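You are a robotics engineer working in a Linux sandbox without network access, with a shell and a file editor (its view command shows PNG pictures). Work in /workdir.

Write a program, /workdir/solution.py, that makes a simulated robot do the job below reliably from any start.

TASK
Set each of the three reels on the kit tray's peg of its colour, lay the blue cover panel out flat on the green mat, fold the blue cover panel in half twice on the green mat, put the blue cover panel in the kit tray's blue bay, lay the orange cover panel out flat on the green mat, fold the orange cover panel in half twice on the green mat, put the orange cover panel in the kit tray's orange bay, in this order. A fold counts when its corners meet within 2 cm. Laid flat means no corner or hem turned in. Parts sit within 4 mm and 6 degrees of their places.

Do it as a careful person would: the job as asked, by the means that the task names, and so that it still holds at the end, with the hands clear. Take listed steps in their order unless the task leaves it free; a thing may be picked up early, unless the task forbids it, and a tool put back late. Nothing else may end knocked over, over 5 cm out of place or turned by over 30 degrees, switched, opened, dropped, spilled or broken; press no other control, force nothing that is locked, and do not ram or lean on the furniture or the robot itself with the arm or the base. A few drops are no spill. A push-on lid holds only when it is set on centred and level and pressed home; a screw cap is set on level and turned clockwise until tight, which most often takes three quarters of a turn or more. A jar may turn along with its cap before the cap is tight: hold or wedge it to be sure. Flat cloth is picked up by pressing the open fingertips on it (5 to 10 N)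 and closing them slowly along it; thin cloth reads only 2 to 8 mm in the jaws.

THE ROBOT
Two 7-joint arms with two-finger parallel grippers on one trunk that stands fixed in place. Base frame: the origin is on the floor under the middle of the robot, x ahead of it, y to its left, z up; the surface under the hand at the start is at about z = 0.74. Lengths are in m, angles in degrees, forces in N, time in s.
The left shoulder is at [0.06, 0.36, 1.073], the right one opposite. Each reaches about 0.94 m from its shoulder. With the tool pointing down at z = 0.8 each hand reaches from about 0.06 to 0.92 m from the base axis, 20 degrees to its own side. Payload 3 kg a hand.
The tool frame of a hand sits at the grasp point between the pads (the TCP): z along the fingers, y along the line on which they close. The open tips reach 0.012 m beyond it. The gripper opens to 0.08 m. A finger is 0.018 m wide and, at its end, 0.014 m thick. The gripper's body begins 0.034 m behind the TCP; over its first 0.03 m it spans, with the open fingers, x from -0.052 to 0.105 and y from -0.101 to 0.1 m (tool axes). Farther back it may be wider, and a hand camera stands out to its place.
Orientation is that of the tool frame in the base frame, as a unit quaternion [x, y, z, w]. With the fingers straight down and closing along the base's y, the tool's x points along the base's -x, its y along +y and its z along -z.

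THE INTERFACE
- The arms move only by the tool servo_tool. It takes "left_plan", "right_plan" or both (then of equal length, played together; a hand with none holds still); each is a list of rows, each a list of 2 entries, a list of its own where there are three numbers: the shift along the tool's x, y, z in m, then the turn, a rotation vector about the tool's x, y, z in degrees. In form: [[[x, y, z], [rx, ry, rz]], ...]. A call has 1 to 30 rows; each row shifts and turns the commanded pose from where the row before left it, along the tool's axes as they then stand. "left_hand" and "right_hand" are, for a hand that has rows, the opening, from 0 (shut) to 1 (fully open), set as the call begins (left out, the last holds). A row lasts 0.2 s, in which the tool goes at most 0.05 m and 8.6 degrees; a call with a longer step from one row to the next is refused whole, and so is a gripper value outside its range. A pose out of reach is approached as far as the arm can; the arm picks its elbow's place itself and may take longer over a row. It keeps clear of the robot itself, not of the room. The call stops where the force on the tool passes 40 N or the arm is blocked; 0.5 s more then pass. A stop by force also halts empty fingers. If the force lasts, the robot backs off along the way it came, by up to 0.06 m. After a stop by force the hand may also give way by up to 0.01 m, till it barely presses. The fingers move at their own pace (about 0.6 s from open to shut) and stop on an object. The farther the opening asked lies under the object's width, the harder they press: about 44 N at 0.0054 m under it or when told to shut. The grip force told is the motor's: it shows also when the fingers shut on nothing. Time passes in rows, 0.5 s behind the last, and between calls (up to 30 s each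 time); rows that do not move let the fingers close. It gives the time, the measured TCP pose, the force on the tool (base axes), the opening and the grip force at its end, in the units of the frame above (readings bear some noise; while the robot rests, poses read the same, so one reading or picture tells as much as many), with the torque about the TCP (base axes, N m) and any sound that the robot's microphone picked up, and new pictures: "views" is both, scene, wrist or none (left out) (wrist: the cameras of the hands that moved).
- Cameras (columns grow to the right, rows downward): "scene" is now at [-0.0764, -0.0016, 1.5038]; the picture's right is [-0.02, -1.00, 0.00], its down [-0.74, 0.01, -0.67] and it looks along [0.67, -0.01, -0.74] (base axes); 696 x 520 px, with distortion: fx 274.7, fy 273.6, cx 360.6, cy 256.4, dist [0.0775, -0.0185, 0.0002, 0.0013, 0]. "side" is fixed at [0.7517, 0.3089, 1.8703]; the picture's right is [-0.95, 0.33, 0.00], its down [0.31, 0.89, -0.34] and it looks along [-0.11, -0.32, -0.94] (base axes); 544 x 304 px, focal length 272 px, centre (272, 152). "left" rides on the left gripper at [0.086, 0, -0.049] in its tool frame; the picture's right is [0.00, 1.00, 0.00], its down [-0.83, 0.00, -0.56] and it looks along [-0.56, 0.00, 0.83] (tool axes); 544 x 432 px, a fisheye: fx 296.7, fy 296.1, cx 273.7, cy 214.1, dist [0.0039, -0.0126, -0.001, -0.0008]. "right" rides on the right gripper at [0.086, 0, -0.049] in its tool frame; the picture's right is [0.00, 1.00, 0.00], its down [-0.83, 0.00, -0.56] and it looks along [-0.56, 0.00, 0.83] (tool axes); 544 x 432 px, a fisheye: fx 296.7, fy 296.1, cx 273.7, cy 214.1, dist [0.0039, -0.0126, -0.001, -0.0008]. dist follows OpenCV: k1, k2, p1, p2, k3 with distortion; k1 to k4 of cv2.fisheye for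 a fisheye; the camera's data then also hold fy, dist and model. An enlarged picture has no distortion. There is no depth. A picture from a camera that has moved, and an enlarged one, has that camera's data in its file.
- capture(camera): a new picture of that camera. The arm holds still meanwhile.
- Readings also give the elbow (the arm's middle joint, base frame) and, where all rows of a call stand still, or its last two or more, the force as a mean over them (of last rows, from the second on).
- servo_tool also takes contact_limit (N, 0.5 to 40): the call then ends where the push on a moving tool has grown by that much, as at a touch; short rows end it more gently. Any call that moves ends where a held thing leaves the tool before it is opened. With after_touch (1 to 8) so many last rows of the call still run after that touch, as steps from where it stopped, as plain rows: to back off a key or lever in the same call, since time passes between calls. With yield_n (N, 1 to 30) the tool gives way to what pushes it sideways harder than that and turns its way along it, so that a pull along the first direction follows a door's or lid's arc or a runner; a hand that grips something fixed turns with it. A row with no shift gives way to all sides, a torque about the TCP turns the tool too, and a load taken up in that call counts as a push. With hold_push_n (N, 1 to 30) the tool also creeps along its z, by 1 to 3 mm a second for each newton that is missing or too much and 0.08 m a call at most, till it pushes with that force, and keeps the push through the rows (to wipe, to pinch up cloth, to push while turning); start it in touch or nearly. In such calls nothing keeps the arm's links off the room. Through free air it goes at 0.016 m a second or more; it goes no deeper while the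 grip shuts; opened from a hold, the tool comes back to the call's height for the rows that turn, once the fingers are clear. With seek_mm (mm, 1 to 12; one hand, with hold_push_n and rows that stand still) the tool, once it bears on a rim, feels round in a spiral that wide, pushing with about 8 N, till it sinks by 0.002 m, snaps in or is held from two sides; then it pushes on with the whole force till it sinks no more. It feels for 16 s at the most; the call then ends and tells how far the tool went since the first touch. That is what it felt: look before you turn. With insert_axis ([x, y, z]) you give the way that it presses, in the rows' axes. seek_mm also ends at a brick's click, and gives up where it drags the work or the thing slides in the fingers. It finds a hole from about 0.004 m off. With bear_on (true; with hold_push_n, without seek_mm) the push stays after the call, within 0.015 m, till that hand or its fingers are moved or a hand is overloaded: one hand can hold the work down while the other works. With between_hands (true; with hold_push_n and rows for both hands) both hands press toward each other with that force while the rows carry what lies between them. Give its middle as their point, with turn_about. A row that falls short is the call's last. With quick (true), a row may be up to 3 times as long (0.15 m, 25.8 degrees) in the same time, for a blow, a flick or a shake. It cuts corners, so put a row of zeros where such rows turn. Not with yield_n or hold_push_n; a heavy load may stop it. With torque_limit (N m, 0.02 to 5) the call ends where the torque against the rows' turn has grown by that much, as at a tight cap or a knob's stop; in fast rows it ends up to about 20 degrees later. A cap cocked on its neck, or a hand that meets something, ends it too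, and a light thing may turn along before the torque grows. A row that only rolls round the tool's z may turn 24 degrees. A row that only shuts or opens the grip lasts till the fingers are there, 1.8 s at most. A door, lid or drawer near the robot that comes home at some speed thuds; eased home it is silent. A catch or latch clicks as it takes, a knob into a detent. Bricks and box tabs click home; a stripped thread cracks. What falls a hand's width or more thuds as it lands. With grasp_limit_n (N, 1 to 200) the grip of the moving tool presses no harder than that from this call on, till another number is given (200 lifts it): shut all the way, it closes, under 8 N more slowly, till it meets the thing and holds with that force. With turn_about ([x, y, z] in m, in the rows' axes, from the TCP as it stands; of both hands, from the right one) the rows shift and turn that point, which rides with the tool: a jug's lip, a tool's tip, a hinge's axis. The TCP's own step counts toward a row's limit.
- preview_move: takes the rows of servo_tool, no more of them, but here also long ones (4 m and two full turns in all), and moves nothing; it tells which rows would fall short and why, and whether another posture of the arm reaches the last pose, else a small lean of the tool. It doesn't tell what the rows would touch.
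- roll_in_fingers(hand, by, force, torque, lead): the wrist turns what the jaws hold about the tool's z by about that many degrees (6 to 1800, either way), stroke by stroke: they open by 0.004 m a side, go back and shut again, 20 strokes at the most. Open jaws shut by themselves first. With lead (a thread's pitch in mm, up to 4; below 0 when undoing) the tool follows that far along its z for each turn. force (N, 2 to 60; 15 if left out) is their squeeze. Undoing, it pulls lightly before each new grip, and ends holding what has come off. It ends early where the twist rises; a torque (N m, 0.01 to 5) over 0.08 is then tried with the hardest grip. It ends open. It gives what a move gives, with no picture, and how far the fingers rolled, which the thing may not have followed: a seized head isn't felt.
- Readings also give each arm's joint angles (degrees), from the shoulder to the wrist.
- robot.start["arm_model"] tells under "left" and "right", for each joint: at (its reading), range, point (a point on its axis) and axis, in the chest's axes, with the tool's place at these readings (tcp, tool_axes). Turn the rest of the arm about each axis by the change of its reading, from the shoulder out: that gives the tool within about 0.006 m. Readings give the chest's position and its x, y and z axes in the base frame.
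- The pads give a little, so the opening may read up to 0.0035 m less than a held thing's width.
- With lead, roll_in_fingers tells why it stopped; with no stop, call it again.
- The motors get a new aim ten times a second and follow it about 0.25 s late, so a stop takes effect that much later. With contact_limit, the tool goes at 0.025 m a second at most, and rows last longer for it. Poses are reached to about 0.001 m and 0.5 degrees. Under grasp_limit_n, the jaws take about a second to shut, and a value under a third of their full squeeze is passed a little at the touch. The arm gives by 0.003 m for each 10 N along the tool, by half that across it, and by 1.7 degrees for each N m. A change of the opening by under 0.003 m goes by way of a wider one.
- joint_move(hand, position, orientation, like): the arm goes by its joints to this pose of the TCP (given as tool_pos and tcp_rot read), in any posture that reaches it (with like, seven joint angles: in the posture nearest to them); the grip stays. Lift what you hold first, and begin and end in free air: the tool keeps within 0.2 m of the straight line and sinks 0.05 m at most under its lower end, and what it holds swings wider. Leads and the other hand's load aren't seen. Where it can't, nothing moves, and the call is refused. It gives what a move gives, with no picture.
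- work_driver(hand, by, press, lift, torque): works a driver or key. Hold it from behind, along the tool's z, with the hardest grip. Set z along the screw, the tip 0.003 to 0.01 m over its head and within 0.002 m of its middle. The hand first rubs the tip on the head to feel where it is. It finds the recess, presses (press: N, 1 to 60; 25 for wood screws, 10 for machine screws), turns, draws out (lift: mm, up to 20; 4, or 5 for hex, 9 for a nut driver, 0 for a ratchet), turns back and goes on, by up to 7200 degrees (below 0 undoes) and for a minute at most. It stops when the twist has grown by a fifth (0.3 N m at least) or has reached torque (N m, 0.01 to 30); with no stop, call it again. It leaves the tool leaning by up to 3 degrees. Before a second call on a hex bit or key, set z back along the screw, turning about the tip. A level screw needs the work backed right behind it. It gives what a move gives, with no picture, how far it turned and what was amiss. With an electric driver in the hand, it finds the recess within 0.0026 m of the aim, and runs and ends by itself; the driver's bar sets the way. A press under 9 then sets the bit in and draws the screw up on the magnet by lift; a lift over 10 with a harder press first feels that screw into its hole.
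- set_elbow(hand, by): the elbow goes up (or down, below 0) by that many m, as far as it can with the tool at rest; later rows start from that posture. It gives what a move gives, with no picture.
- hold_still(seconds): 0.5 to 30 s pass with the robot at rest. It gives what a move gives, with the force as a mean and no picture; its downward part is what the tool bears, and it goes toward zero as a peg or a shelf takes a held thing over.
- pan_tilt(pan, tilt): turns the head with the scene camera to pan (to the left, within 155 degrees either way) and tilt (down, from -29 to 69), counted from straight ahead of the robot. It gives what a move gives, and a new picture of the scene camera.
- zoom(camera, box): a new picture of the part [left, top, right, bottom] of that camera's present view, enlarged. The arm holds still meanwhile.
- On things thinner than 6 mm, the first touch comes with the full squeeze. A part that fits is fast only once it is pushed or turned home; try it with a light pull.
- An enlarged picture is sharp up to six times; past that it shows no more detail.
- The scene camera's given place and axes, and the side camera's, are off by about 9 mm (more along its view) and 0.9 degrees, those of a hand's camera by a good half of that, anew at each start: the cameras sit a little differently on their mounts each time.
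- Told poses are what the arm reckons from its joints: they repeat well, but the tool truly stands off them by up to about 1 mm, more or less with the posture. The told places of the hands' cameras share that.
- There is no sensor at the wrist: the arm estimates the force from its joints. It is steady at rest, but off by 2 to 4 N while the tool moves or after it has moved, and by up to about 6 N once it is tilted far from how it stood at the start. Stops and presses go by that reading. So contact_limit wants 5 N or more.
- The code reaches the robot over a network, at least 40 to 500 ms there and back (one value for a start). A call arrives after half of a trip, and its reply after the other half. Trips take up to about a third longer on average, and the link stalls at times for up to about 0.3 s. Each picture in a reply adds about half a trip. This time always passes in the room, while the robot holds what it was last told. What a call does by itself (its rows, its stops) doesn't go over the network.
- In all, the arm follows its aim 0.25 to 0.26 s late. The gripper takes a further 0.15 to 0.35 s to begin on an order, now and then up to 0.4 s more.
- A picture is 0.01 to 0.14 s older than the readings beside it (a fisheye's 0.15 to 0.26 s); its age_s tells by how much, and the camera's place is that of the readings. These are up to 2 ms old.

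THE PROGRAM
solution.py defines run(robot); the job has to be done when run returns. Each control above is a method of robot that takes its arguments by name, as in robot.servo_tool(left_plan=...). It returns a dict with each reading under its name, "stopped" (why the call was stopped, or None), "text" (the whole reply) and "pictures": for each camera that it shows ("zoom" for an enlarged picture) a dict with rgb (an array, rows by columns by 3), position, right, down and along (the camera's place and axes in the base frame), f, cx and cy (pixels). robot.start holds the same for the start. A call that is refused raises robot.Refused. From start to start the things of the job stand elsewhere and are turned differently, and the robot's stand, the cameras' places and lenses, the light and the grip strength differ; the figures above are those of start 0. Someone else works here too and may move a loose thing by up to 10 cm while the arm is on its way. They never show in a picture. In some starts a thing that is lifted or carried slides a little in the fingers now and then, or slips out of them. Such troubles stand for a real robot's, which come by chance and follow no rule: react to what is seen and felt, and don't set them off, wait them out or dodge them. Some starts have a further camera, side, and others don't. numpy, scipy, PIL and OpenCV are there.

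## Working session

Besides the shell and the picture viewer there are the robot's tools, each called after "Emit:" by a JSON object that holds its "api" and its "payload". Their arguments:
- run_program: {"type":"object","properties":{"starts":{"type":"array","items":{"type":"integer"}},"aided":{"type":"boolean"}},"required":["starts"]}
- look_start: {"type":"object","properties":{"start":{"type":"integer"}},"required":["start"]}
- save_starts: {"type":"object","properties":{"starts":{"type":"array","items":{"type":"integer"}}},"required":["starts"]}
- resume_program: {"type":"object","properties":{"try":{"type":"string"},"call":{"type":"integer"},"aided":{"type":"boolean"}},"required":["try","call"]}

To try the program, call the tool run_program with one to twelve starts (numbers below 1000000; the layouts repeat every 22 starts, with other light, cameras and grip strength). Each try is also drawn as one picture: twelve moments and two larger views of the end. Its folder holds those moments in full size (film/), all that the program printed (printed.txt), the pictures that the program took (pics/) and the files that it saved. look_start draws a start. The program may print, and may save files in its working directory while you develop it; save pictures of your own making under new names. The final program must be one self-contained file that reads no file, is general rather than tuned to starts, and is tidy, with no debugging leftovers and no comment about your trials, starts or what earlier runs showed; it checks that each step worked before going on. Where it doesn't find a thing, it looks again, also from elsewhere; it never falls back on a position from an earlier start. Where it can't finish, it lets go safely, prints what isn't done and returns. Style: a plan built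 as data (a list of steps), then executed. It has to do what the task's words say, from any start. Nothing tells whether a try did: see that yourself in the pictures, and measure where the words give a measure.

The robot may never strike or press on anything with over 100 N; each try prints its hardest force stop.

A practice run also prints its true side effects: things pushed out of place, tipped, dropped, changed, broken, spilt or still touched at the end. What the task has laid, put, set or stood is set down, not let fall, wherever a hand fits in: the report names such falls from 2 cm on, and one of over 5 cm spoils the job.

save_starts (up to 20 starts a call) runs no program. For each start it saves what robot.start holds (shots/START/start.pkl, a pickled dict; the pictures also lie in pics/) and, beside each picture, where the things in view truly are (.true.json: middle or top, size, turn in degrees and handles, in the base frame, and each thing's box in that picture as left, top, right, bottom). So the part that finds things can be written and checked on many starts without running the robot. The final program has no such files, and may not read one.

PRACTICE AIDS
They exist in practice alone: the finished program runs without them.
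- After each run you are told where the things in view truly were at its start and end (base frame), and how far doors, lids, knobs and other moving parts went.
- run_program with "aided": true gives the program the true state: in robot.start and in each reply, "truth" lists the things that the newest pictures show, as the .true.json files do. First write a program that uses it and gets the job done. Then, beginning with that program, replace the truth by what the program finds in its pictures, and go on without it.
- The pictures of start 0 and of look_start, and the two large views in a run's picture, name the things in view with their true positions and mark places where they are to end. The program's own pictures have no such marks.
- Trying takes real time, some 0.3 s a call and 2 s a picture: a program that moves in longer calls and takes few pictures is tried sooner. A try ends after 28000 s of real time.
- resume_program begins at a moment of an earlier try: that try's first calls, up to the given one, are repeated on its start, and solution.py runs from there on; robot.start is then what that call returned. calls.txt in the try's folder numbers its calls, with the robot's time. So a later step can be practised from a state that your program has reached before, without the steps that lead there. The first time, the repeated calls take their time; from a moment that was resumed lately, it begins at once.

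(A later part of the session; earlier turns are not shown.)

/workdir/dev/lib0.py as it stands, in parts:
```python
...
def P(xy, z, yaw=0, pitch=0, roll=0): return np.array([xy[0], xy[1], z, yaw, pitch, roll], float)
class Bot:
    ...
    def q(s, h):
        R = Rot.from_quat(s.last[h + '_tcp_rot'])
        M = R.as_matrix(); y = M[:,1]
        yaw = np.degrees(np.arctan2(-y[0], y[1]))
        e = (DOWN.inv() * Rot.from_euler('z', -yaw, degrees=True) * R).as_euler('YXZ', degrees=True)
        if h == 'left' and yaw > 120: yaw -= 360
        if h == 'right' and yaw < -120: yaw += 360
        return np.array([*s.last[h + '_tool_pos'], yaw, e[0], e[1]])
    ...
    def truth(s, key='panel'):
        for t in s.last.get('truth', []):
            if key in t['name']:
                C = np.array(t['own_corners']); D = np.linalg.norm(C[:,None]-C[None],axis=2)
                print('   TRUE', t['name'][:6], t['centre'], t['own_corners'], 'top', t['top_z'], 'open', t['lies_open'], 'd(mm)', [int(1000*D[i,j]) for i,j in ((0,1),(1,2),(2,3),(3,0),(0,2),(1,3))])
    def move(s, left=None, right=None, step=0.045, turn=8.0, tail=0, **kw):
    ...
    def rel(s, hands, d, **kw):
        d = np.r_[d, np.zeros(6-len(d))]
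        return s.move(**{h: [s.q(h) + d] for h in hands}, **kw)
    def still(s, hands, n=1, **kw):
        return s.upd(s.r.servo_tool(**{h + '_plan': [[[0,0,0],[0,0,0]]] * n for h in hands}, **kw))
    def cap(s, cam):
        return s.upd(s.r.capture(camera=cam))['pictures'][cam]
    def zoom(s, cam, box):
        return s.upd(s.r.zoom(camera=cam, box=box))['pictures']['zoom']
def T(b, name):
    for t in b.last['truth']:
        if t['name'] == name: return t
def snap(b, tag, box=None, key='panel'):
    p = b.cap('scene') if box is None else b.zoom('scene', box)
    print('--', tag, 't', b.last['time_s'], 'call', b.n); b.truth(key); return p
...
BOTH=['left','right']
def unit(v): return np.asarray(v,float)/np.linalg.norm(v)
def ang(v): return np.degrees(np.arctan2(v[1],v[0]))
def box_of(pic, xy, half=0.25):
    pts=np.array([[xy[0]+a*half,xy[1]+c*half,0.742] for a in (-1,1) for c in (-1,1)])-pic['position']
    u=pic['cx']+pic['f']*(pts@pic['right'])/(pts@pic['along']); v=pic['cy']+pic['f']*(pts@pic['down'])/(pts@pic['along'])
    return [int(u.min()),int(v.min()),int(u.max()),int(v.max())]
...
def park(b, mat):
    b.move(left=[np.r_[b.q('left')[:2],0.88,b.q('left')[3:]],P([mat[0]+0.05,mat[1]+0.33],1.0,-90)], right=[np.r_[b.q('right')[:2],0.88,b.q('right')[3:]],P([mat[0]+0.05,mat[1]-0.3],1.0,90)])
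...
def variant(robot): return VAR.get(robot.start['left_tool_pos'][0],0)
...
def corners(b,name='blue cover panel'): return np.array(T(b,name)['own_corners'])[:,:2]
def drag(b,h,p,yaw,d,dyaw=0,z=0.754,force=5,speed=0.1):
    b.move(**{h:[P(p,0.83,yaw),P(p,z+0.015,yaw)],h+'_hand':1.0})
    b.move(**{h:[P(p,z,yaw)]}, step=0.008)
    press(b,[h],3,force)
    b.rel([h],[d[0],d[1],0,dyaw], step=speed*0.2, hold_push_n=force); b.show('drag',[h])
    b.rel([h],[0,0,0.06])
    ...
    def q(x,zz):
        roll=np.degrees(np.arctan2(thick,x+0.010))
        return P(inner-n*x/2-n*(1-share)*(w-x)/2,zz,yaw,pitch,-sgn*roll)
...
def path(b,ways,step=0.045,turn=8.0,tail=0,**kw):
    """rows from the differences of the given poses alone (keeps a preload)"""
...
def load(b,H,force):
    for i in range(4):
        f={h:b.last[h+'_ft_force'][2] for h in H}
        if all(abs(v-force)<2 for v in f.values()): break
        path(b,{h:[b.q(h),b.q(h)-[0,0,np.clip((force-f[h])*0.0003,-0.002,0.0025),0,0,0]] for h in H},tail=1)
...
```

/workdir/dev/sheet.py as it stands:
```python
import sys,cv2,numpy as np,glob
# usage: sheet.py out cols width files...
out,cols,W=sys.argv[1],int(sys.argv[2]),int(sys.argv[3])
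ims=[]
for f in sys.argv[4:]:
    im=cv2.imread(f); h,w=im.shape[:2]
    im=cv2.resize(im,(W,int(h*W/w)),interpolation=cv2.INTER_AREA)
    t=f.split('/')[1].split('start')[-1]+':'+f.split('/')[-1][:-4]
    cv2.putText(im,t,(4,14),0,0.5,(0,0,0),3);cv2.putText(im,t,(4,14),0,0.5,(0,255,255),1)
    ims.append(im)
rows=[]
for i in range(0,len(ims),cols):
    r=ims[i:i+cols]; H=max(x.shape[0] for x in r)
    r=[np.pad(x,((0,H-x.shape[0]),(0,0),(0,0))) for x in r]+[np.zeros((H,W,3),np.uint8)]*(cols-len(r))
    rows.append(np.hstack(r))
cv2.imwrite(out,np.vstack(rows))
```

View /workdir/dev/s.png

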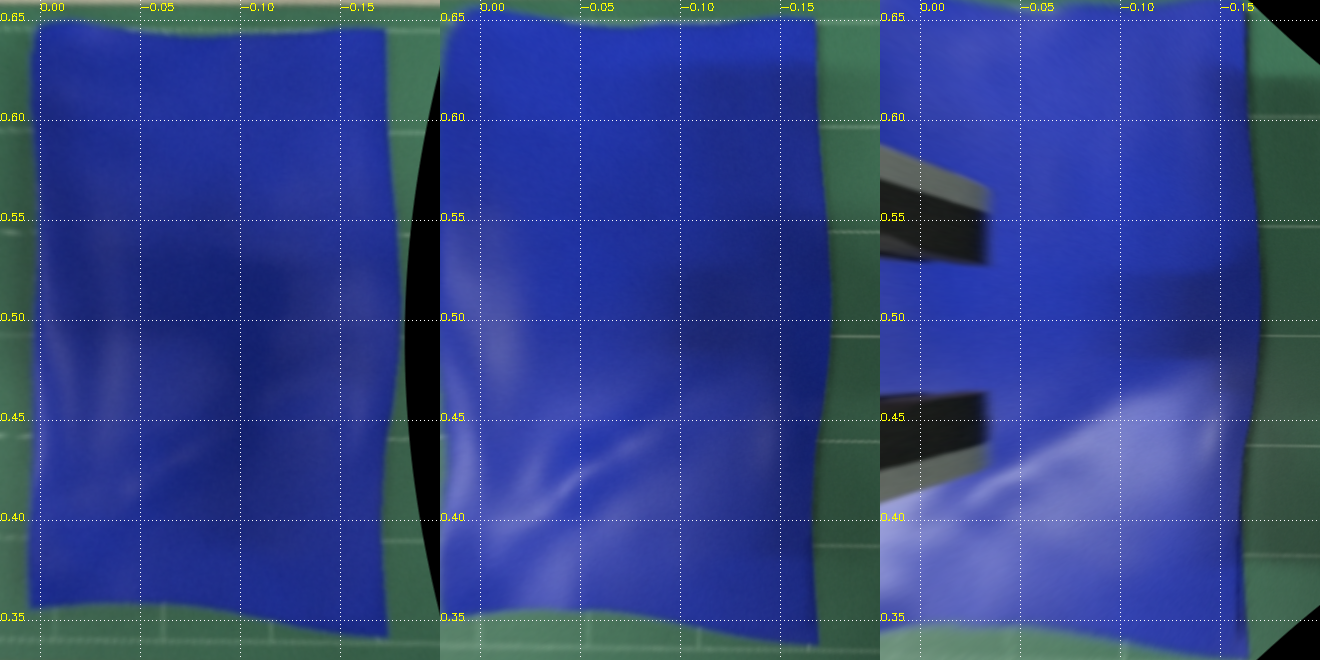

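```bash
cd /workdir
cat >> dev/lib0.py <<'EOF'
def pinch4(b,poses,w=55,force=7,stage=9,pics=(),cams=()):
    H=list(poses); up=lambda q,z: np.r_[q[:2],z,q[3:]]
    b.move(**{h:[up(q,q[2]+0.05),up(q,q[2]+0.015)] for h,q in poses.items()}, **{h+'_hand':w/80 for h in H})
    b.move(**{h:[up(q,q[2]+0.0005)] for h,q in poses.items()}, step=0.008)
    load(b,H,force); t0=b.last['time_s']
    fmt=lambda: '/'.join(f"{b.last[h+'_gripper_width']*1000:.0f}:{b.last[h+'_ft_force'][2]:.0f}" for h in H)+('!' if b.last['stopped'] else '')
    log=[fmt()]
    for i,x in enumerate(np.linspace(w,0,int(round(w/stage))+1)[1:]):
        r=b.still(H,1,**{h+'_hand':x/80 for h in H}); log.append(fmt())
        if r['stopped'] and x>0: load(b,H,force)
        if i in pics:
            for h in cams: b.zoom(h,[150,240,394,432])
    b.still(H,2,**{h+'_hand':0.0 for h in H})
    print('PINCH',' '.join(log),'| w',[b.last[h+'_gripper_width'] for h in H],'z',[round(float(b.q(h)[2]),4) for h in H],f"dt {b.last['time_s']-t0:.0f} call {b.n}",flush=True)
def fold1b(b,mat,sg,PT=8,shift=0.0,name='blue cover panel'):
    """sg: side (+1 left) on which the open edge ends"""
    C=corners(b,name); C=C[np.argsort(C[:,0])]; N=C[:2].mean(0); F=C[2:].mean(0); e=unit(F-N); a=ang(e); n=np.array([-e[1],e[0]])
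    L=F-0.018*e+sg*shift*n; R=N+0.018*e+sg*shift*n; d=np.linalg.norm(L-R)/2
    b.move(left=[P(L+[0.03,0.1],0.87,a-180,-PT)],right=[P(R-[0.03,0.1],0.87,a,-PT)])
    pinch4(b,dict(left=P(L,0.756,a-180,-PT),right=P(R,0.756,a,-PT)))
    way=[(0,0.80),(0,0.915),(-0.10,0.92),(-0.06,0.885),(0.06,0.77),(0.075,0.76)]
    b.move(left=[P(mat+[d,-sg*y],z,-180,-PT) for y,z in way],right=[P(mat+[-d,-sg*y],z,0,-PT) for y,z in way],step=0.025)
    b.still(BOTH,1,left_hand=0.3,right_hand=0.3)
    b.rel(BOTH,[0,-sg*0.04,0.005],step=0.015)
    b.rel(BOTH,[0,0,0.04])
    park(b,mat)
def fold2b(b,mat,sg,PS=15,line=0.003,bulge=0.0065,name='blue cover panel',w=55):
    C=np.array(T(b,name)['own_corners']); C=C[np.argsort(C[:,0])]
    A=C[:2,:2].mean(0); B=C[2:,:2].mean(0); M=(A+B)/2; u=unit(B-A); n=np.array([-u[1],u[0]])*sg; a=ang(u)
    K=corners(b,name); bot=K[[1,2]] if name[0]=='b' else K[[1,2]]
    out=((bot-M)@n).mean(); print('bottom sticks out',round(2*out,4))
    off=0.009*np.cos(np.radians(PS))-0.012*np.sin(np.radians(PS))
    S=M+n*(out+bulge-line-off); Q=M-n*0.150; hs,hq=('left','right') if sg>0 else ('right','left')
    yaw=dict(left=-90,right=90); pit={hs:-PS,hq:-6}; pos={hs:S,hq:Q}
    b.move(**{h:[P(pos[h]+[0,0.04 if h=='left' else -0.04],0.87,a+yaw[h],pit[h])] for h in BOTH})
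    pinch4(b,{hs:P(S,0.757,a+yaw[hs],-PS),hq:P(Q,0.7565,a+yaw[hq],-6)},w=w,pics=(0,2),cams=[hs])
    c=(S+Q)/2; d=np.linalg.norm(S-Q)/2
    way=[(0,0.80),(0,0.885),(-0.08,0.89),(-0.05,0.86),(0.05,0.772),(0.065,0.762)]
    mv=lambda way: b.move(**{h:[P(c+[-x,d if h=='left' else -d],z,yaw[h],pit[h]) for x,z in way] for h in BOTH},step=0.025)
    mv(way[:2]); b.cap(hs); b.truth(name)
    mv(way[2:])
    b.still(BOTH,1,left_hand=0.3,right_hand=0.3)
    b.rel(BOTH,[-0.04,0,0.005],step=0.015)
    b.rel(BOTH,[0,0,0.04])
    park(b,mat)
EOF
cat > dev/e6.py <<'EOF'
def run(robot):
    V=variant(robot); print('variant',V)
    b = Bot(robot); mat=np.array(T(b,'green mat')['top'][:2]); BOX=box_of(robot.start['pictures']['scene'],mat,0.2)
    O=np.array(T(b,'orange cover panel')['centre'][:2]); C=corners(b)
    b.move(right=[P([0.45,-0.2],0.95,90)])
    drag(b,'left',O+[0.04,0.10],-45,[0.09,0.06])
    a=ang(C[2]-C[1])
    drag(b,'left',(C[2]+C[3])/2-[0.03,0],a,[0.085,0],-a,speed=0.06)
    b.move(left=[P([0.5,0.35],0.95,-90)])
    b.cap('left'); C=corners(b); a=ang(C[2]-C[1]); p=(C[1]+C[2])/2+[0,0.02]
    drag(b,'right',p,90+a,mat+[0,-0.15]-p,-a,z=0.7555,force=7,speed=0.06)
    park(b,mat)
    snap(b,'laid',BOX,'blue cover')
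    fold1b(b,mat,1,shift=[0,0,-0.0015,-0.0015][V])
    snap(b,'fold1',BOX,'blue cover')
    fold2b(b,mat,1,PS=[15,10,15,10][V],line=0.003)
    snap(b,'fold2',BOX,'blue cover')
EOF
cat dev/lib0.py dev/e6.py > solution.py
```

```text
(no output)
```

Emit:
{"api": "run_program", "payload": {"starts": [18,40,62,84], "aided": true}}

```text
start 18: the program ran to its end; ended at 75 s after 38 calls; force stops 5, the hardest at 40 N; side effects: sk blue is still touched; picture: runs/026_start18/film.png
truly, at the start (base frame, m): kit tray middle [0.573, -0.461, 0.775], turned 93.0 degrees; orange thread reel middle [0.721, -0.237, 0.765], turned -95.0 degrees; blue thread reel middle [0.789, -0.08, 0.765], turned 156.0 degrees; elastic reel middle [0.707, -0.064, 0.757], turned -94.0 degrees; blue cover panel middle [0.401, 0.231, 0.738], its own corners [[0.272, 0.398, 0.693], [0.281, 0.058, 0.713], [0.547, 0.068, 0.742], [0.524, 0.409, 0.741]], 98% lying open; green mat top [0.49, -0.085, 0.742], turned -90.0 degrees; kit tray's blue bay top [0.688, -0.454, 0.744], turned 93.0 degrees; orange cover panel middle [0.664, 0.266, 0.741], its own corners [[0.789, 0.074, 0.74], [0.827, 0.413, 0.74], [0.548, 0.452, 0.741], [0.51, 0.113, 0.743]], 100% lying open; kit tray's orange bay top [0.458, -0.467, 0.744], turned 93.0 degrees
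truly, at the end (base frame, m): kit tray middle [0.573, -0.461, 0.775], turned 93.0 degrees; orange thread reel middle [0.721, -0.237, 0.765], turned -95.0 degrees; blue thread reel middle [0.789, -0.08, 0.765], turned 156.0 degrees; elastic reel middle [0.707, -0.064, 0.757], turned -94.0 degrees; blue cover panel middle [0.499, -0.086, 0.743], its own corners [[0.348, -0.001, 0.743], [0.36, -0.006, 0.742], [0.641, -0.01, 0.742], [0.631, -0.004, 0.745]], 53% lying open; green mat top [0.49, -0.085, 0.742], turned -90.0 degrees; kit tray's blue bay top [0.688, -0.454, 0.744], turned 93.0 degrees; orange cover panel middle [0.753, 0.325, 0.74], its own corners [[0.876, 0.132, 0.74], [0.916, 0.471, 0.74], [0.637, 0.511, 0.741], [0.599, 0.172, 0.742]], 100% lying open; kit tray's orange bay top [0.458, -0.467, 0.744], turned 93.0 degrees
truly, parts that move: top grey cabinet drawer slides from 0 (shut) to 315 (open) mm: 0 at the start, 0 to 0 on the way, 0 at the end; second grey cabinet drawer slides from 0 (shut) to 315 (open) mm: 0 at the start, 0 to 0 on the way, 0 at the end
variant 0
[5] drag t=9.3 wall=15  | l [0.7947, 0.4252, 0.7536] F=[-1.7, -1.4, 5.6] w=0.0799
[10] drag t=17.6 wall=31  | l [0.5905, 0.2383, 0.7535] F=[-2.0, 1.9, 6.9] w=0.0799
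[17] drag t=32.5 wall=78  | r [0.4902, -0.2346, 0.7554] F=[0.9, 6.7, 8.0] w=0.0799
-- laid t 35.7 call 20
   TRUE blue c [0.489, -0.085, 0.742] [[0.338, 0.088, 0.742], [0.35, -0.254, 0.742], [0.631, -0.252, 0.742], [0.618, 0.089, 0.743]] top 0.744 open 1.0 d(mm) [342, 281, 341, 280, 448, 435]
PINCH 55:5/55:8 46:7/46:8 36:4/36:29 26:2/27:0! 17:1/21:-0 9:1/8:2 2:1/2:1 | w [0.0019, 0.0019] z [0.7564, 0.7559] dt 24 call 35
SHORT left [ 6.11000e-01 -1.91000e-01  7.64000e-01 -1.80008e+02 -8.02400e+00
  1.13000e-01] [   0.612   -0.2      0.764 -179.902   -8.138    0.234] ['left hand out of reach, approached as far as the arm can: row 3 (row 3: the arm is stretched; short by 0.009 m and 0.0 degrees)', "left joints allow a turn about the tool's z of: [70.0, -260.0]", "right joints allow a turn about the tool's z of: [170.0, -170.0]", 'stops so far: 5, the hardest at 40 N']

start 40: the program ran to its end; ended at 74 s after 40 calls; force stops 2, the hardest at 40 N; side effects: sk blue is still touched; picture: runs/026_start40/film.png
truly, at the start (base frame, m): kit tray middle [0.573, -0.461, 0.775], turned 93.0 degrees; orange thread reel middle [0.721, -0.237, 0.765], turned -95.0 degrees; blue thread reel middle [0.789, -0.08, 0.765], turned 156.0 degrees; elastic reel middle [0.707, -0.064, 0.757], turned -94.0 degrees; blue cover panel middle [0.401, 0.231, 0.738], its own corners [[0.272, 0.398, 0.693], [0.281, 0.058, 0.713], [0.547, 0.068, 0.742], [0.524, 0.409, 0.741]], 98% lying open; green mat top [0.49, -0.085, 0.742], turned -90.0 degrees; kit tray's blue bay top [0.688, -0.454, 0.744], turned 93.0 degrees; orange cover panel middle [0.664, 0.266, 0.741], its own corners [[0.789, 0.074, 0.74], [0.827, 0.413, 0.74], [0.548, 0.452, 0.741], [0.51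, 0.113, 0.743]], 100% lying open; kit tray's orange bay top [0.458, -0.467, 0.744], turned 93.0 degrees
truly, at the end (base frame, m): kit tray middle [0.573, -0.461, 0.775], turned 93.0 degrees; orange thread reel middle [0.721, -0.237, 0.765], turned -95.0 degrees; blue thread reel middle [0.789, -0.08, 0.765], turned 156.0 degrees; elastic reel middle [0.707, -0.064, 0.757], turned -94.0 degrees; blue cover panel middle [0.561, -0.071, 0.751], its own corners [[0.429, 0.059, 0.742], [0.556, -0.166, 0.742], [0.652, -0.025, 0.764], [0.656, -0.007, 0.754]], 41% lying open; green mat top [0.49, -0.085, 0.742], turned -90.0 degrees; kit tray's blue bay top [0.688, -0.454, 0.744], turned 93.0 degrees; orange cover panel middle [0.753, 0.327, 0.74], its own corners [[0.877, 0.134, 0.74], [0.916, 0.473, 0.74], [0.637, 0.513, 0.741], [0.6, 0.174, 0.742]], 100% lying open; kit tray's orange bay top [0.458, -0.467, 0.744], turned 93.0 degrees
truly, parts that move: top grey cabinet drawer slides from 0 (shut) to 315 (open) mm: 0 at the start, 0 to 0 on the way, 0 at the end; second grey cabinet drawer slides from 0 (shut) to 315 (open) mm: 0 at the start, 0 to 0 on the way, 0 at the end
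variant 1
[5] drag t=9.3 wall=14  | l [0.7942, 0.4262, 0.7535] F=[-2.2, -0.8, 4.4] w=0.08
[10] drag t=17.3 wall=28  | l [0.5908, 0.2393, 0.7532] F=[-2.4, -2.4, 6.2] w=0.08
[17] drag t=32.1 wall=72  | r [0.4891, -0.2328, 0.7552] F=[-0.1, 5.1, 6.5] w=0.08
-- laid t 35.8 call 20
   TRUE blue c [0.482, -0.071, 0.742] [[0.324, 0.096, 0.742], [0.349, -0.245, 0.742], [0.63, -0.233, 0.742], [0.604, 0.108, 0.743]] top 0.744 open 1.0 d(mm) [341, 281, 341, 280, 449, 435]
PINCH 55:8/55:4 45:5/45:28 39:0/36:3! 28:6/27:16 18:6/18:5 8:6/9:27 2:6/0:4 | w [0.0019, 0.0] z [0.7567, 0.7563] dt 18 call 37
SHORT left [ 6.13000e-01 -1.90000e-01  7.63000e-01 -1.80114e+02 -7.91000e+00
 -8.00000e-03] [ 6.12000e-01 -1.99000e-01  7.64000e-01 -1.80114e+02 -8.02400e+00
 -8.00000e-03] ['left hand out of reach, approached as far as the arm can: row 3 (row 3: the arm is stretched; short by 0.009 m and 0.0 degrees)', "left joints allow a turn about the tool's z of: [70.0, -260.0]", "right joints allow a turn about the tool's z of: [160.0, -170.0]", 'stops so far: 2, the hardest at 40 N']

start 62: the program ran to its end; ended at 73 s after 37 calls; force stops 3, the hardest at 40 N; side effects: none; picture: runs/026_start62/film.png
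truly, at the start (base frame, m): kit tray middle [0.573, -0.461, 0.775], turned 93.0 degrees; orange thread reel middle [0.721, -0.237, 0.765], turned -95.0 degrees; blue thread reel middle [0.789, -0.08, 0.765], turned 156.0 degrees; elastic reel middle [0.707, -0.064, 0.757], turned -94.0 degrees; blue cover panel middle [0.401, 0.231, 0.738], its own corners [[0.272, 0.398, 0.693], [0.281, 0.058, 0.713], [0.547, 0.068, 0.742], [0.524, 0.409, 0.741]], 98% lying open; green mat top [0.49, -0.085, 0.742], turned -90.0 degrees; kit tray's blue bay top [0.688, -0.454, 0.744], turned 93.0 degrees; orange cover panel middle [0.664, 0.266, 0.741], its own corners [[0.789, 0.074, 0.74], [0.827, 0.413, 0.74], [0.548, 0.452, 0.741], [0.51, 0.113, 0.743]], 100% lying open; kit tray's orange bay top [0.458, -0.467, 0.744], turned 93.0 degrees
truly, at the end (base frame, m): kit tray middle [0.573, -0.461, 0.775], turned 93.0 degrees; orange thread reel middle [0.721, -0.237, 0.765], turned -95.0 degrees; blue thread reel middle [0.789, -0.08, 0.765], turned 156.0 degrees; elastic reel middle [0.707, -0.064, 0.757], turned -94.0 degrees; blue cover panel middle [0.49, -0.082, 0.742], its own corners [[0.338, 0.089, 0.742], [0.349, -0.249, 0.742], [0.631, -0.25, 0.742], [0.62, 0.092, 0.744]], 100% lying open; green mat top [0.49, -0.085, 0.742], turned -90.0 degrees; kit tray's blue bay top [0.688, -0.454, 0.744], turned 93.0 degrees; orange cover panel middle [0.754, 0.326, 0.74], its own corners [[0.878, 0.133, 0.74], [0.917, 0.473, 0.74], [0.637, 0.512, 0.741], [0.6, 0.174, 0.741]], 100% lying open; kit tray's orange bay top [0.458, -0.467, 0.744], turned 93.0 degrees
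truly, parts that move: top grey cabinet drawer slides from 0 (shut) to 315 (open) mm: 0 at the start, 0 to 0 on the way, 0 at the end; second grey cabinet drawer slides from 0 (shut) to 315 (open) mm: 0 at the start, 0 to 0 on the way, 0 at the end
variant 2
[5] drag t=9.4 wall=13  | l [0.7952, 0.4256, 0.7534] F=[-2.2, -0.3, 5.3] w=0.0802
[10] drag t=17.7 wall=27  | l [0.5906, 0.2387, 0.7534] F=[-1.7, 1.3, 6.6] w=0.0802
[17] drag t=32.4 wall=70  | r [0.4895, -0.2316, 0.755] F=[-0.2, 5.4, 5.8] w=0.0802
-- laid t 35.5 call 20
   TRUE blue c [0.49, -0.082, 0.742] [[0.339, 0.091, 0.742], [0.35, -0.251, 0.742], [0.632, -0.25, 0.742], [0.62, 0.092, 0.744]] top 0.744 open 1.0 d(mm) [342, 282, 342, 281, 449, 436]
PINCH 55:3/55:2! 45:2/45:-0 37:2/37:1 27:2/27:-0 18:2/18:-2 8:2/8:-2 0:2/0:2 | w [0.0, 0.0] z [0.7565, 0.7562] dt 17 call 34
SHORT left [ 6.11000e-01 -1.91000e-01  7.64000e-01 -1.79894e+02 -8.02400e+00
  1.21000e-01] [ 6.13000e-01 -2.00000e-01  7.64000e-01 -1.79894e+02 -7.91000e+00
  1.21000e-01] ['left hand out of reach, approached as far as the arm can: row 3 (row 3: the arm is stretched; short by 0.009 m and 0.0 degrees)', "left joints allow a turn about the tool's z of: [70.0, -260.0]", "right joints allow a turn about the tool's z of: [170.0, -170.0]", 'stops so far: 3, the hardest at 40 N']

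start 84: the program ran to its end; ended at 73 s after 37 calls; force stops 0; side effects: sk blue is still touched; picture: runs/026_start84/film.png
truly, at the start (base frame, m): kit tray middle [0.573, -0.461, 0.775], turned 93.0 degrees; orange thread reel middle [0.721, -0.237, 0.765], turned -95.0 degrees; blue thread reel middle [0.789, -0.08, 0.765], turned 156.0 degrees; elastic reel middle [0.707, -0.064, 0.757], turned -94.0 degrees; blue cover panel middle [0.401, 0.231, 0.738], its own corners [[0.272, 0.398, 0.693], [0.281, 0.058, 0.713], [0.547, 0.068, 0.742], [0.524, 0.409, 0.741]], 98% lying open; green mat top [0.49, -0.085, 0.742], turned -90.0 degrees; kit tray's blue bay top [0.688, -0.454, 0.744], turned 93.0 degrees; orange cover panel middle [0.664, 0.266, 0.741], its own corners [[0.789, 0.074, 0.74], [0.827, 0.413, 0.74], [0.548, 0.452, 0.741], [0.51, 0.113, 0.743]], 100% lying open; kit tray's orange bay top [0.458, -0.467, 0.744], turned 93.0 degrees
truly, at the end (base frame, m): kit tray middle [0.573, -0.461, 0.775], turned 93.0 degrees; orange thread reel middle [0.721, -0.237, 0.765], turned -95.0 degrees; blue thread reel middle [0.789, -0.08, 0.765], turned 156.0 degrees; elastic reel middle [0.707, -0.064, 0.757], turned -94.0 degrees; blue cover panel middle [0.556, -0.072, 0.753], its own corners [[0.421, 0.065, 0.742], [0.559, -0.174, 0.742], [0.635, -0.03, 0.766], [0.675, -0.01, 0.753]], 43% lying open; green mat top [0.49, -0.085, 0.742], turned -90.0 degrees; kit tray's blue bay top [0.688, -0.454, 0.744], turned 93.0 degrees; orange cover panel middle [0.754, 0.325, 0.74], its own corners [[0.878, 0.132, 0.74], [0.916, 0.472, 0.74], [0.636, 0.51, 0.741], [0.601, 0.171, 0.741]], 100% lying open; kit tray's orange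 bay top [0.458, -0.467, 0.744], turned 93.0 degrees
truly, parts that move: top grey cabinet drawer slides from 0 (shut) to 315 (open) mm: 0 at the start, 0 to 0 on the way, 0 at the end; second grey cabinet drawer slides from 0 (shut) to 315 (open) mm: 0 at the start, 0 to 0 on the way, 0 at the end
variant 3
[5] drag t=10.1 wall=18  | l [0.794, 0.4257, 0.7538] F=[-1.3, -1.7, 3.6] w=0.0801
[10] drag t=18.4 wall=34  | l [0.5908, 0.2387, 0.7539] F=[-3.0, 0.2, 7.0] w=0.0801
[17] drag t=33.6 wall=81  | r [0.4909, -0.231, 0.7558] F=[0.0, 4.3, 7.6] w=0.0801
-- laid t 37.5 call 20
   TRUE blue c [0.488, -0.082, 0.742] [[0.335, 0.089, 0.742], [0.351, -0.252, 0.742], [0.632, -0.247, 0.742], [0.615, 0.094, 0.743]] top 0.744 open 1.0 d(mm) [341, 281, 341, 280, 448, 435]
PINCH 55:3/55:-2 45:3/46:-2 37:4/37:-2 27:3/28:-1 19:4/18:-1 9:4/10:-1 2:3/0:-0 | w [0.0021, 0.0] z [0.7571, 0.7581] dt 14 call 34
SHORT left [ 6.11000e-01 -1.91000e-01  7.62000e-01 -1.80114e+02 -8.14700e+00
 -8.00000e-03] [ 6.12000e-01 -2.00000e-01  7.64000e-01 -1.80114e+02 -8.14700e+00
 -8.00000e-03] ['left hand out of reach, approached as far as the arm can: row 3 (row 3: the arm is stretched; short by 0.009 m and 0.0 degrees)', "left joints allow a turn about the tool's z of: [70.0, -260.0]", "right joints allow a turn about the tool's z of: [160.0, -160.0]"]
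```

```bash
cd /workdir; python3 dev/sheet.py dev/s.png 5 290 $(for s in 18 40 62 84; do ls -v runs/026_start$s/pics/*.png | tail -5; done)
```

```text
(no output)
```

View /workdir/dev/s.png

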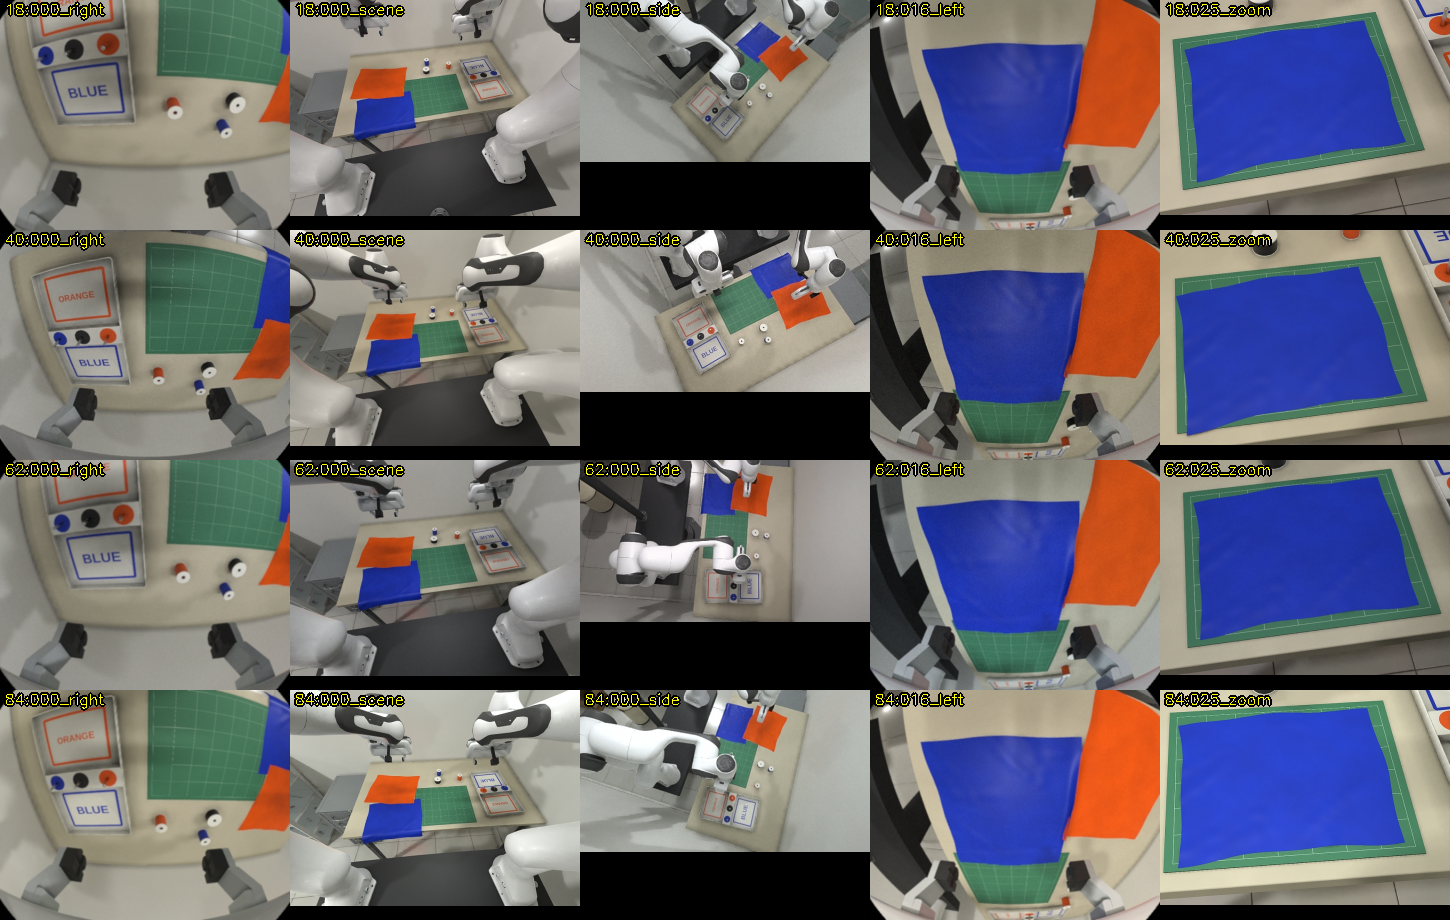

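```bash
cd /workdir; cat > dev/e7.py <<'EOF'
def trial(b,h,p,yaw,pitch,roll,z0,force=7):
    H=[h]; z=z0+0.009*np.sin(np.radians(abs(pitch)))-0.012*(1-np.cos(np.radians(pitch)))+0.041*np.sin(np.radians(abs(roll)))
    b.move(**{h:[P(p,0.80,yaw,pitch,roll),P(p,z+0.012,yaw,pitch,roll)],h+'_hand':55/80})
    b.move(**{h:[P(p,z+0.001,yaw,pitch,roll)]},step=0.008); log=[]
    fmt=lambda: f"{b.last[h+'_ft_force'][2]:.0f}"+('!' if b.last['stopped'] else '')
    for i in range(3):
        path(b,{h:[b.q(h),b.q(h)-[0,0,0.001,0,0,0]]},tail=1); log.append(fmt())
    log.append(f"z{b.q(h)[2]*1000-750:.1f}")
    for i in range(2): b.still(H,2); log.append(fmt())
    log.append('|')
    for x in (46,37,28,19,10):
        b.still(H,1,**{h+'_hand':x/80}); log.append(fmt())
    print(h[0],p,yaw,pitch,roll,' '.join(log),flush=True)
    b.rel(H,[0,0,0.03])
def run(robot):
    b=Bot(robot); V=variant(robot)
    p=[[0.37,-0.085],[0.56,-0.15]][V]
    for c in [(0,-8,0),(0,0,0),(0,-8,1),(0,-8,2),(10,-8,0),(0,0,2),(30,0,0),(90,-8,0),(90,-15,0),(0,-8,0)]:
        trial(b,'right',p,*c,0.7544)
    trial(b,'right',[0.40,-0.31],90,-8,0,0.7524)
    trial(b,'right',[0.40,-0.31],90,0,0,0.7524)
EOF
cat dev/lib0.py dev/e7.py > solution.py
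```

```text
(no output)
```

Emit:
{"api": "run_program", "payload": {"starts": [18,40], "aided": false}}

```text
start 18: the program ran to its end; ended at 172 s after 156 calls; force stops 7, the hardest at 40 N; side effects: none; picture: runs/027_start18/film.png
truly, at the start (base frame, m): kit tray middle [0.573, -0.461, 0.775], turned 93.0 degrees; orange thread reel middle [0.721, -0.237, 0.765], turned -95.0 degrees; blue thread reel middle [0.789, -0.08, 0.765], turned 156.0 degrees; elastic reel middle [0.707, -0.064, 0.757], turned -94.0 degrees; blue cover panel middle [0.401, 0.231, 0.738], its own corners [[0.272, 0.398, 0.693], [0.281, 0.058, 0.713], [0.547, 0.068, 0.742], [0.524, 0.409, 0.741]], 98% lying open; green mat top [0.49, -0.085, 0.742], turned -90.0 degrees; kit tray's blue bay top [0.688, -0.454, 0.744], turned 93.0 degrees; orange cover panel middle [0.664, 0.266, 0.741], its own corners [[0.789, 0.074, 0.74], [0.827, 0.413, 0.74], [0.548, 0.452, 0.741], [0.51, 0.113, 0.743]], 100% lying open; kit tray's orange bay top [0.458, -0.467, 0.744], turned 93.0 degrees
truly, at the end (base frame, m): kit tray middle [0.573, -0.461, 0.775], turned 93.0 degrees; orange thread reel middle [0.721, -0.237, 0.765], turned -95.0 degrees; blue thread reel middle [0.789, -0.08, 0.765], turned 156.0 degrees; elastic reel middle [0.707, -0.064, 0.757], turned -94.0 degrees; blue cover panel middle [0.401, 0.231, 0.738], its own corners [[0.272, 0.398, 0.693], [0.281, 0.058, 0.713], [0.547, 0.068, 0.742], [0.524, 0.409, 0.741]], 98% lying open; green mat top [0.49, -0.085, 0.742], turned -90.0 degrees; kit tray's blue bay top [0.688, -0.454, 0.744], turned 93.0 degrees; orange cover panel middle [0.664, 0.266, 0.741], its own corners [[0.789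, 0.074, 0.74], [0.827, 0.413, 0.74], [0.548, 0.452, 0.741], [0.51, 0.113, 0.743]], 100% lying open; kit tray's orange bay top [0.458, -0.467, 0.744], turned 93.0 degrees
r [0.37, -0.085] 0 -8 0 -2 2 5 z5.5 5 5 | 6 6 4 7 8
r [0.37, -0.085] 0 0 0 3 4 6 z4.3 7 6 | 6 0! -0 2 1
r [0.37, -0.085] 0 -8 1 0 3 4 z6.2 5 5 | 5 5 5 5 4
r [0.37, -0.085] 0 -8 2 1 3 4 z6.6 4 4 | 4 5 2 4 2
r [0.37, -0.085] 10 -8 0 1 3 8 z5.3 8 8 | -0! -1 -1 -1 -1
r [0.37, -0.085] 0 0 2 4 6 8 z5.5 7 7 | 7 6 6 6 6
r [0.37, -0.085] 30 0 0 3 6 6 z4.1 6 6 | 0! 2 2 2 2
r [0.37, -0.085] 90 -8 0 2 4 7 z5.3 7 7 | 8 0! 1 1 1
r [0.37, -0.085] 90 -15 0 2 4 7 z6.2 7 7 | 9 8 8 10 10
r [0.37, -0.085] 0 -8 0 -0 -1 3 z5.4 3 3 | 3 0! 1 1 1
r [0.4, -0.31] 90 -8 0 1 4 8 z3.4 8 8 | 9 10 9 1! 0
r [0.4, -0.31] 90 0 0 -0 5 8 z2.3 8 8 | 0! 1 0 0 0

start 40: the program ran to its end; ended at 170 s after 156 calls; force stops 4, the hardest at 40 N; side effects: none; picture: runs/027_start40/film.png
truly, at the start (base frame, m): kit tray middle [0.573, -0.461, 0.775], turned 93.0 degrees; orange thread reel middle [0.721, -0.237, 0.765], turned -95.0 degrees; blue thread reel middle [0.789, -0.08, 0.765], turned 156.0 degrees; elastic reel middle [0.707, -0.064, 0.757], turned -94.0 degrees; blue cover panel middle [0.401, 0.231, 0.738], its own corners [[0.272, 0.398, 0.693], [0.281, 0.058, 0.713], [0.547, 0.068, 0.742], [0.524, 0.409, 0.741]], 98% lying open; green mat top [0.49, -0.085, 0.742], turned -90.0 degrees; kit tray's blue bay top [0.688, -0.454, 0.744], turned 93.0 degrees; orange cover panel middle [0.664, 0.266, 0.741], its own corners [[0.789, 0.074, 0.74], [0.827, 0.413, 0.74], [0.548, 0.452, 0.741], [0.51, 0.113, 0.743]], 100% lying open; kit tray's orange bay top [0.458, -0.467, 0.744], turned 93.0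 degrees
truly, at the end (base frame, m): kit tray middle [0.573, -0.461, 0.775], turned 93.0 degrees; orange thread reel middle [0.721, -0.237, 0.765], turned -95.0 degrees; blue thread reel middle [0.789, -0.08, 0.765], turned 156.0 degrees; elastic reel middle [0.707, -0.064, 0.757], turned -94.0 degrees; blue cover panel middle [0.401, 0.231, 0.738], its own corners [[0.272, 0.398, 0.693], [0.281, 0.058, 0.713], [0.547, 0.068, 0.742], [0.524, 0.409, 0.741]], 98% lying open; green mat top [0.49, -0.085, 0.742], turned -90.0 degrees; kit tray's blue bay top [0.688, -0.454, 0.744], turned 93.0 degrees; orange cover panel middle [0.664, 0.266, 0.741], its own corners [[0.789, 0.074, 0.74], [0.827, 0.413, 0.74], [0.548, 0.452, 0.741], [0.51, 0.113, 0.743]], 100% lying open; kit tray's orange bay top [0.458, -0.467, 0.744], turned 93.0 degrees
r [0.56, -0.15] 0 -8 0 3 4 6 z5.5 7 7 | 7 6 7 7 8
r [0.56, -0.15] 0 0 0 3 4 7 z4.3 7 7 | 2! 2 1 1 1
r [0.56, -0.15] 0 -8 1 1 1 3 z6.0 3 3 | 4 4 5 4 5
r [0.56, -0.15] 0 -8 2 2 4 6 z6.7 7 7 | 8 5 5 4 4
r [0.56, -0.15] 10 -8 0 2 3 6 z5.4 6 6 | 6 6 6 7 8
r [0.56, -0.15] 0 0 2 2 3 7 z5.1 8 7 | 6 5 2 4 5
r [0.56, -0.15] 30 0 0 2 3 6 z4.2 6 6 | 2! 2 1 1 1
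r [0.56, -0.15] 90 -8 0 2 2 4 z5.4 5 5 | 5 4 4 4 4
r [0.56, -0.15] 90 -15 0 3 4 6 z6.1 6 6 | 7 8 8 7 8
r [0.56, -0.15] 0 -8 0 1 3 6 z5.4 7 7 | 6 7 8 8 8
r [0.4, -0.31] 90 -8 0 0 5 10 z3.4 10 10 | 8 9 9 10 1!
r [0.4, -0.31] 90 0 0 3 5 3 z2.5 6 6 | 6 2! 2 3 2
```

```bash
cd /workdir
cat > dev/e7.py <<'EOF'
def trial(b,h,p,yaw,pitch,roll,z0,stages,dz=0.003,**kw):
    H=[h]; z=z0+0.009*np.sin(np.radians(abs(pitch)))-0.012*(1-np.cos(np.radians(pitch)))+0.041*np.sin(np.radians(abs(roll)))
    b.move(**{h:[P(p,0.78,yaw,pitch,roll),P(p,z+0.012,yaw,pitch,roll)],h+'_hand':55/80},grasp_limit_n=200)
    b.move(**{h:[P(p,z+0.001,yaw,pitch,roll)]},step=0.008); log=[]
    fmt=lambda: f"{b.last[h+'_gripper_width']*1000:.0f}:{b.last[h+'_ft_force'][2]:.0f}"+('!' if b.last['stopped'] else '')
    path(b,{h:[b.q(h),b.q(h)-[0,0,dz,0,0,0]]},tail=2); log.append(fmt()); t0=b.last['time_s']
    for x in stages:
        b.still(H,1,**{h+'_hand':x/80},**kw); log.append(fmt())
    print(pitch,roll,dz,kw,' '.join(log),f"dt {b.last['time_s']-t0:.1f} g {b.last[h+'_grasp_force']}",flush=True)
    b.rel(H,[0,0,0.02])
def run(robot):
    b=Bot(robot); V=variant(robot)
    p=[[0.37,-0.085],[0.56,-0.15]][V]; t=lambda pitch,st,**k: trial(b,'right',p,0,pitch,0,0.7544,st,**k)
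    for pitch in (0,-8):
        for g in (5,7.5,15,40): t(pitch,[0,0],grasp_limit_n=g)
        t(pitch,[51,47,43,39,35,31,27])
        t(pitch,[46,37,28,19],dz=0.0016)
        t(pitch,[0,0],hold_push_n=6)
        t(pitch,[0,0],hold_push_n=6,grasp_limit_n=7.5)
    for i in range(2):
        t(-15,[0]); t(-15,[40,25,10])
EOF
cat dev/lib0.py dev/e7.py > solution.py
```

```text
(no output)
```

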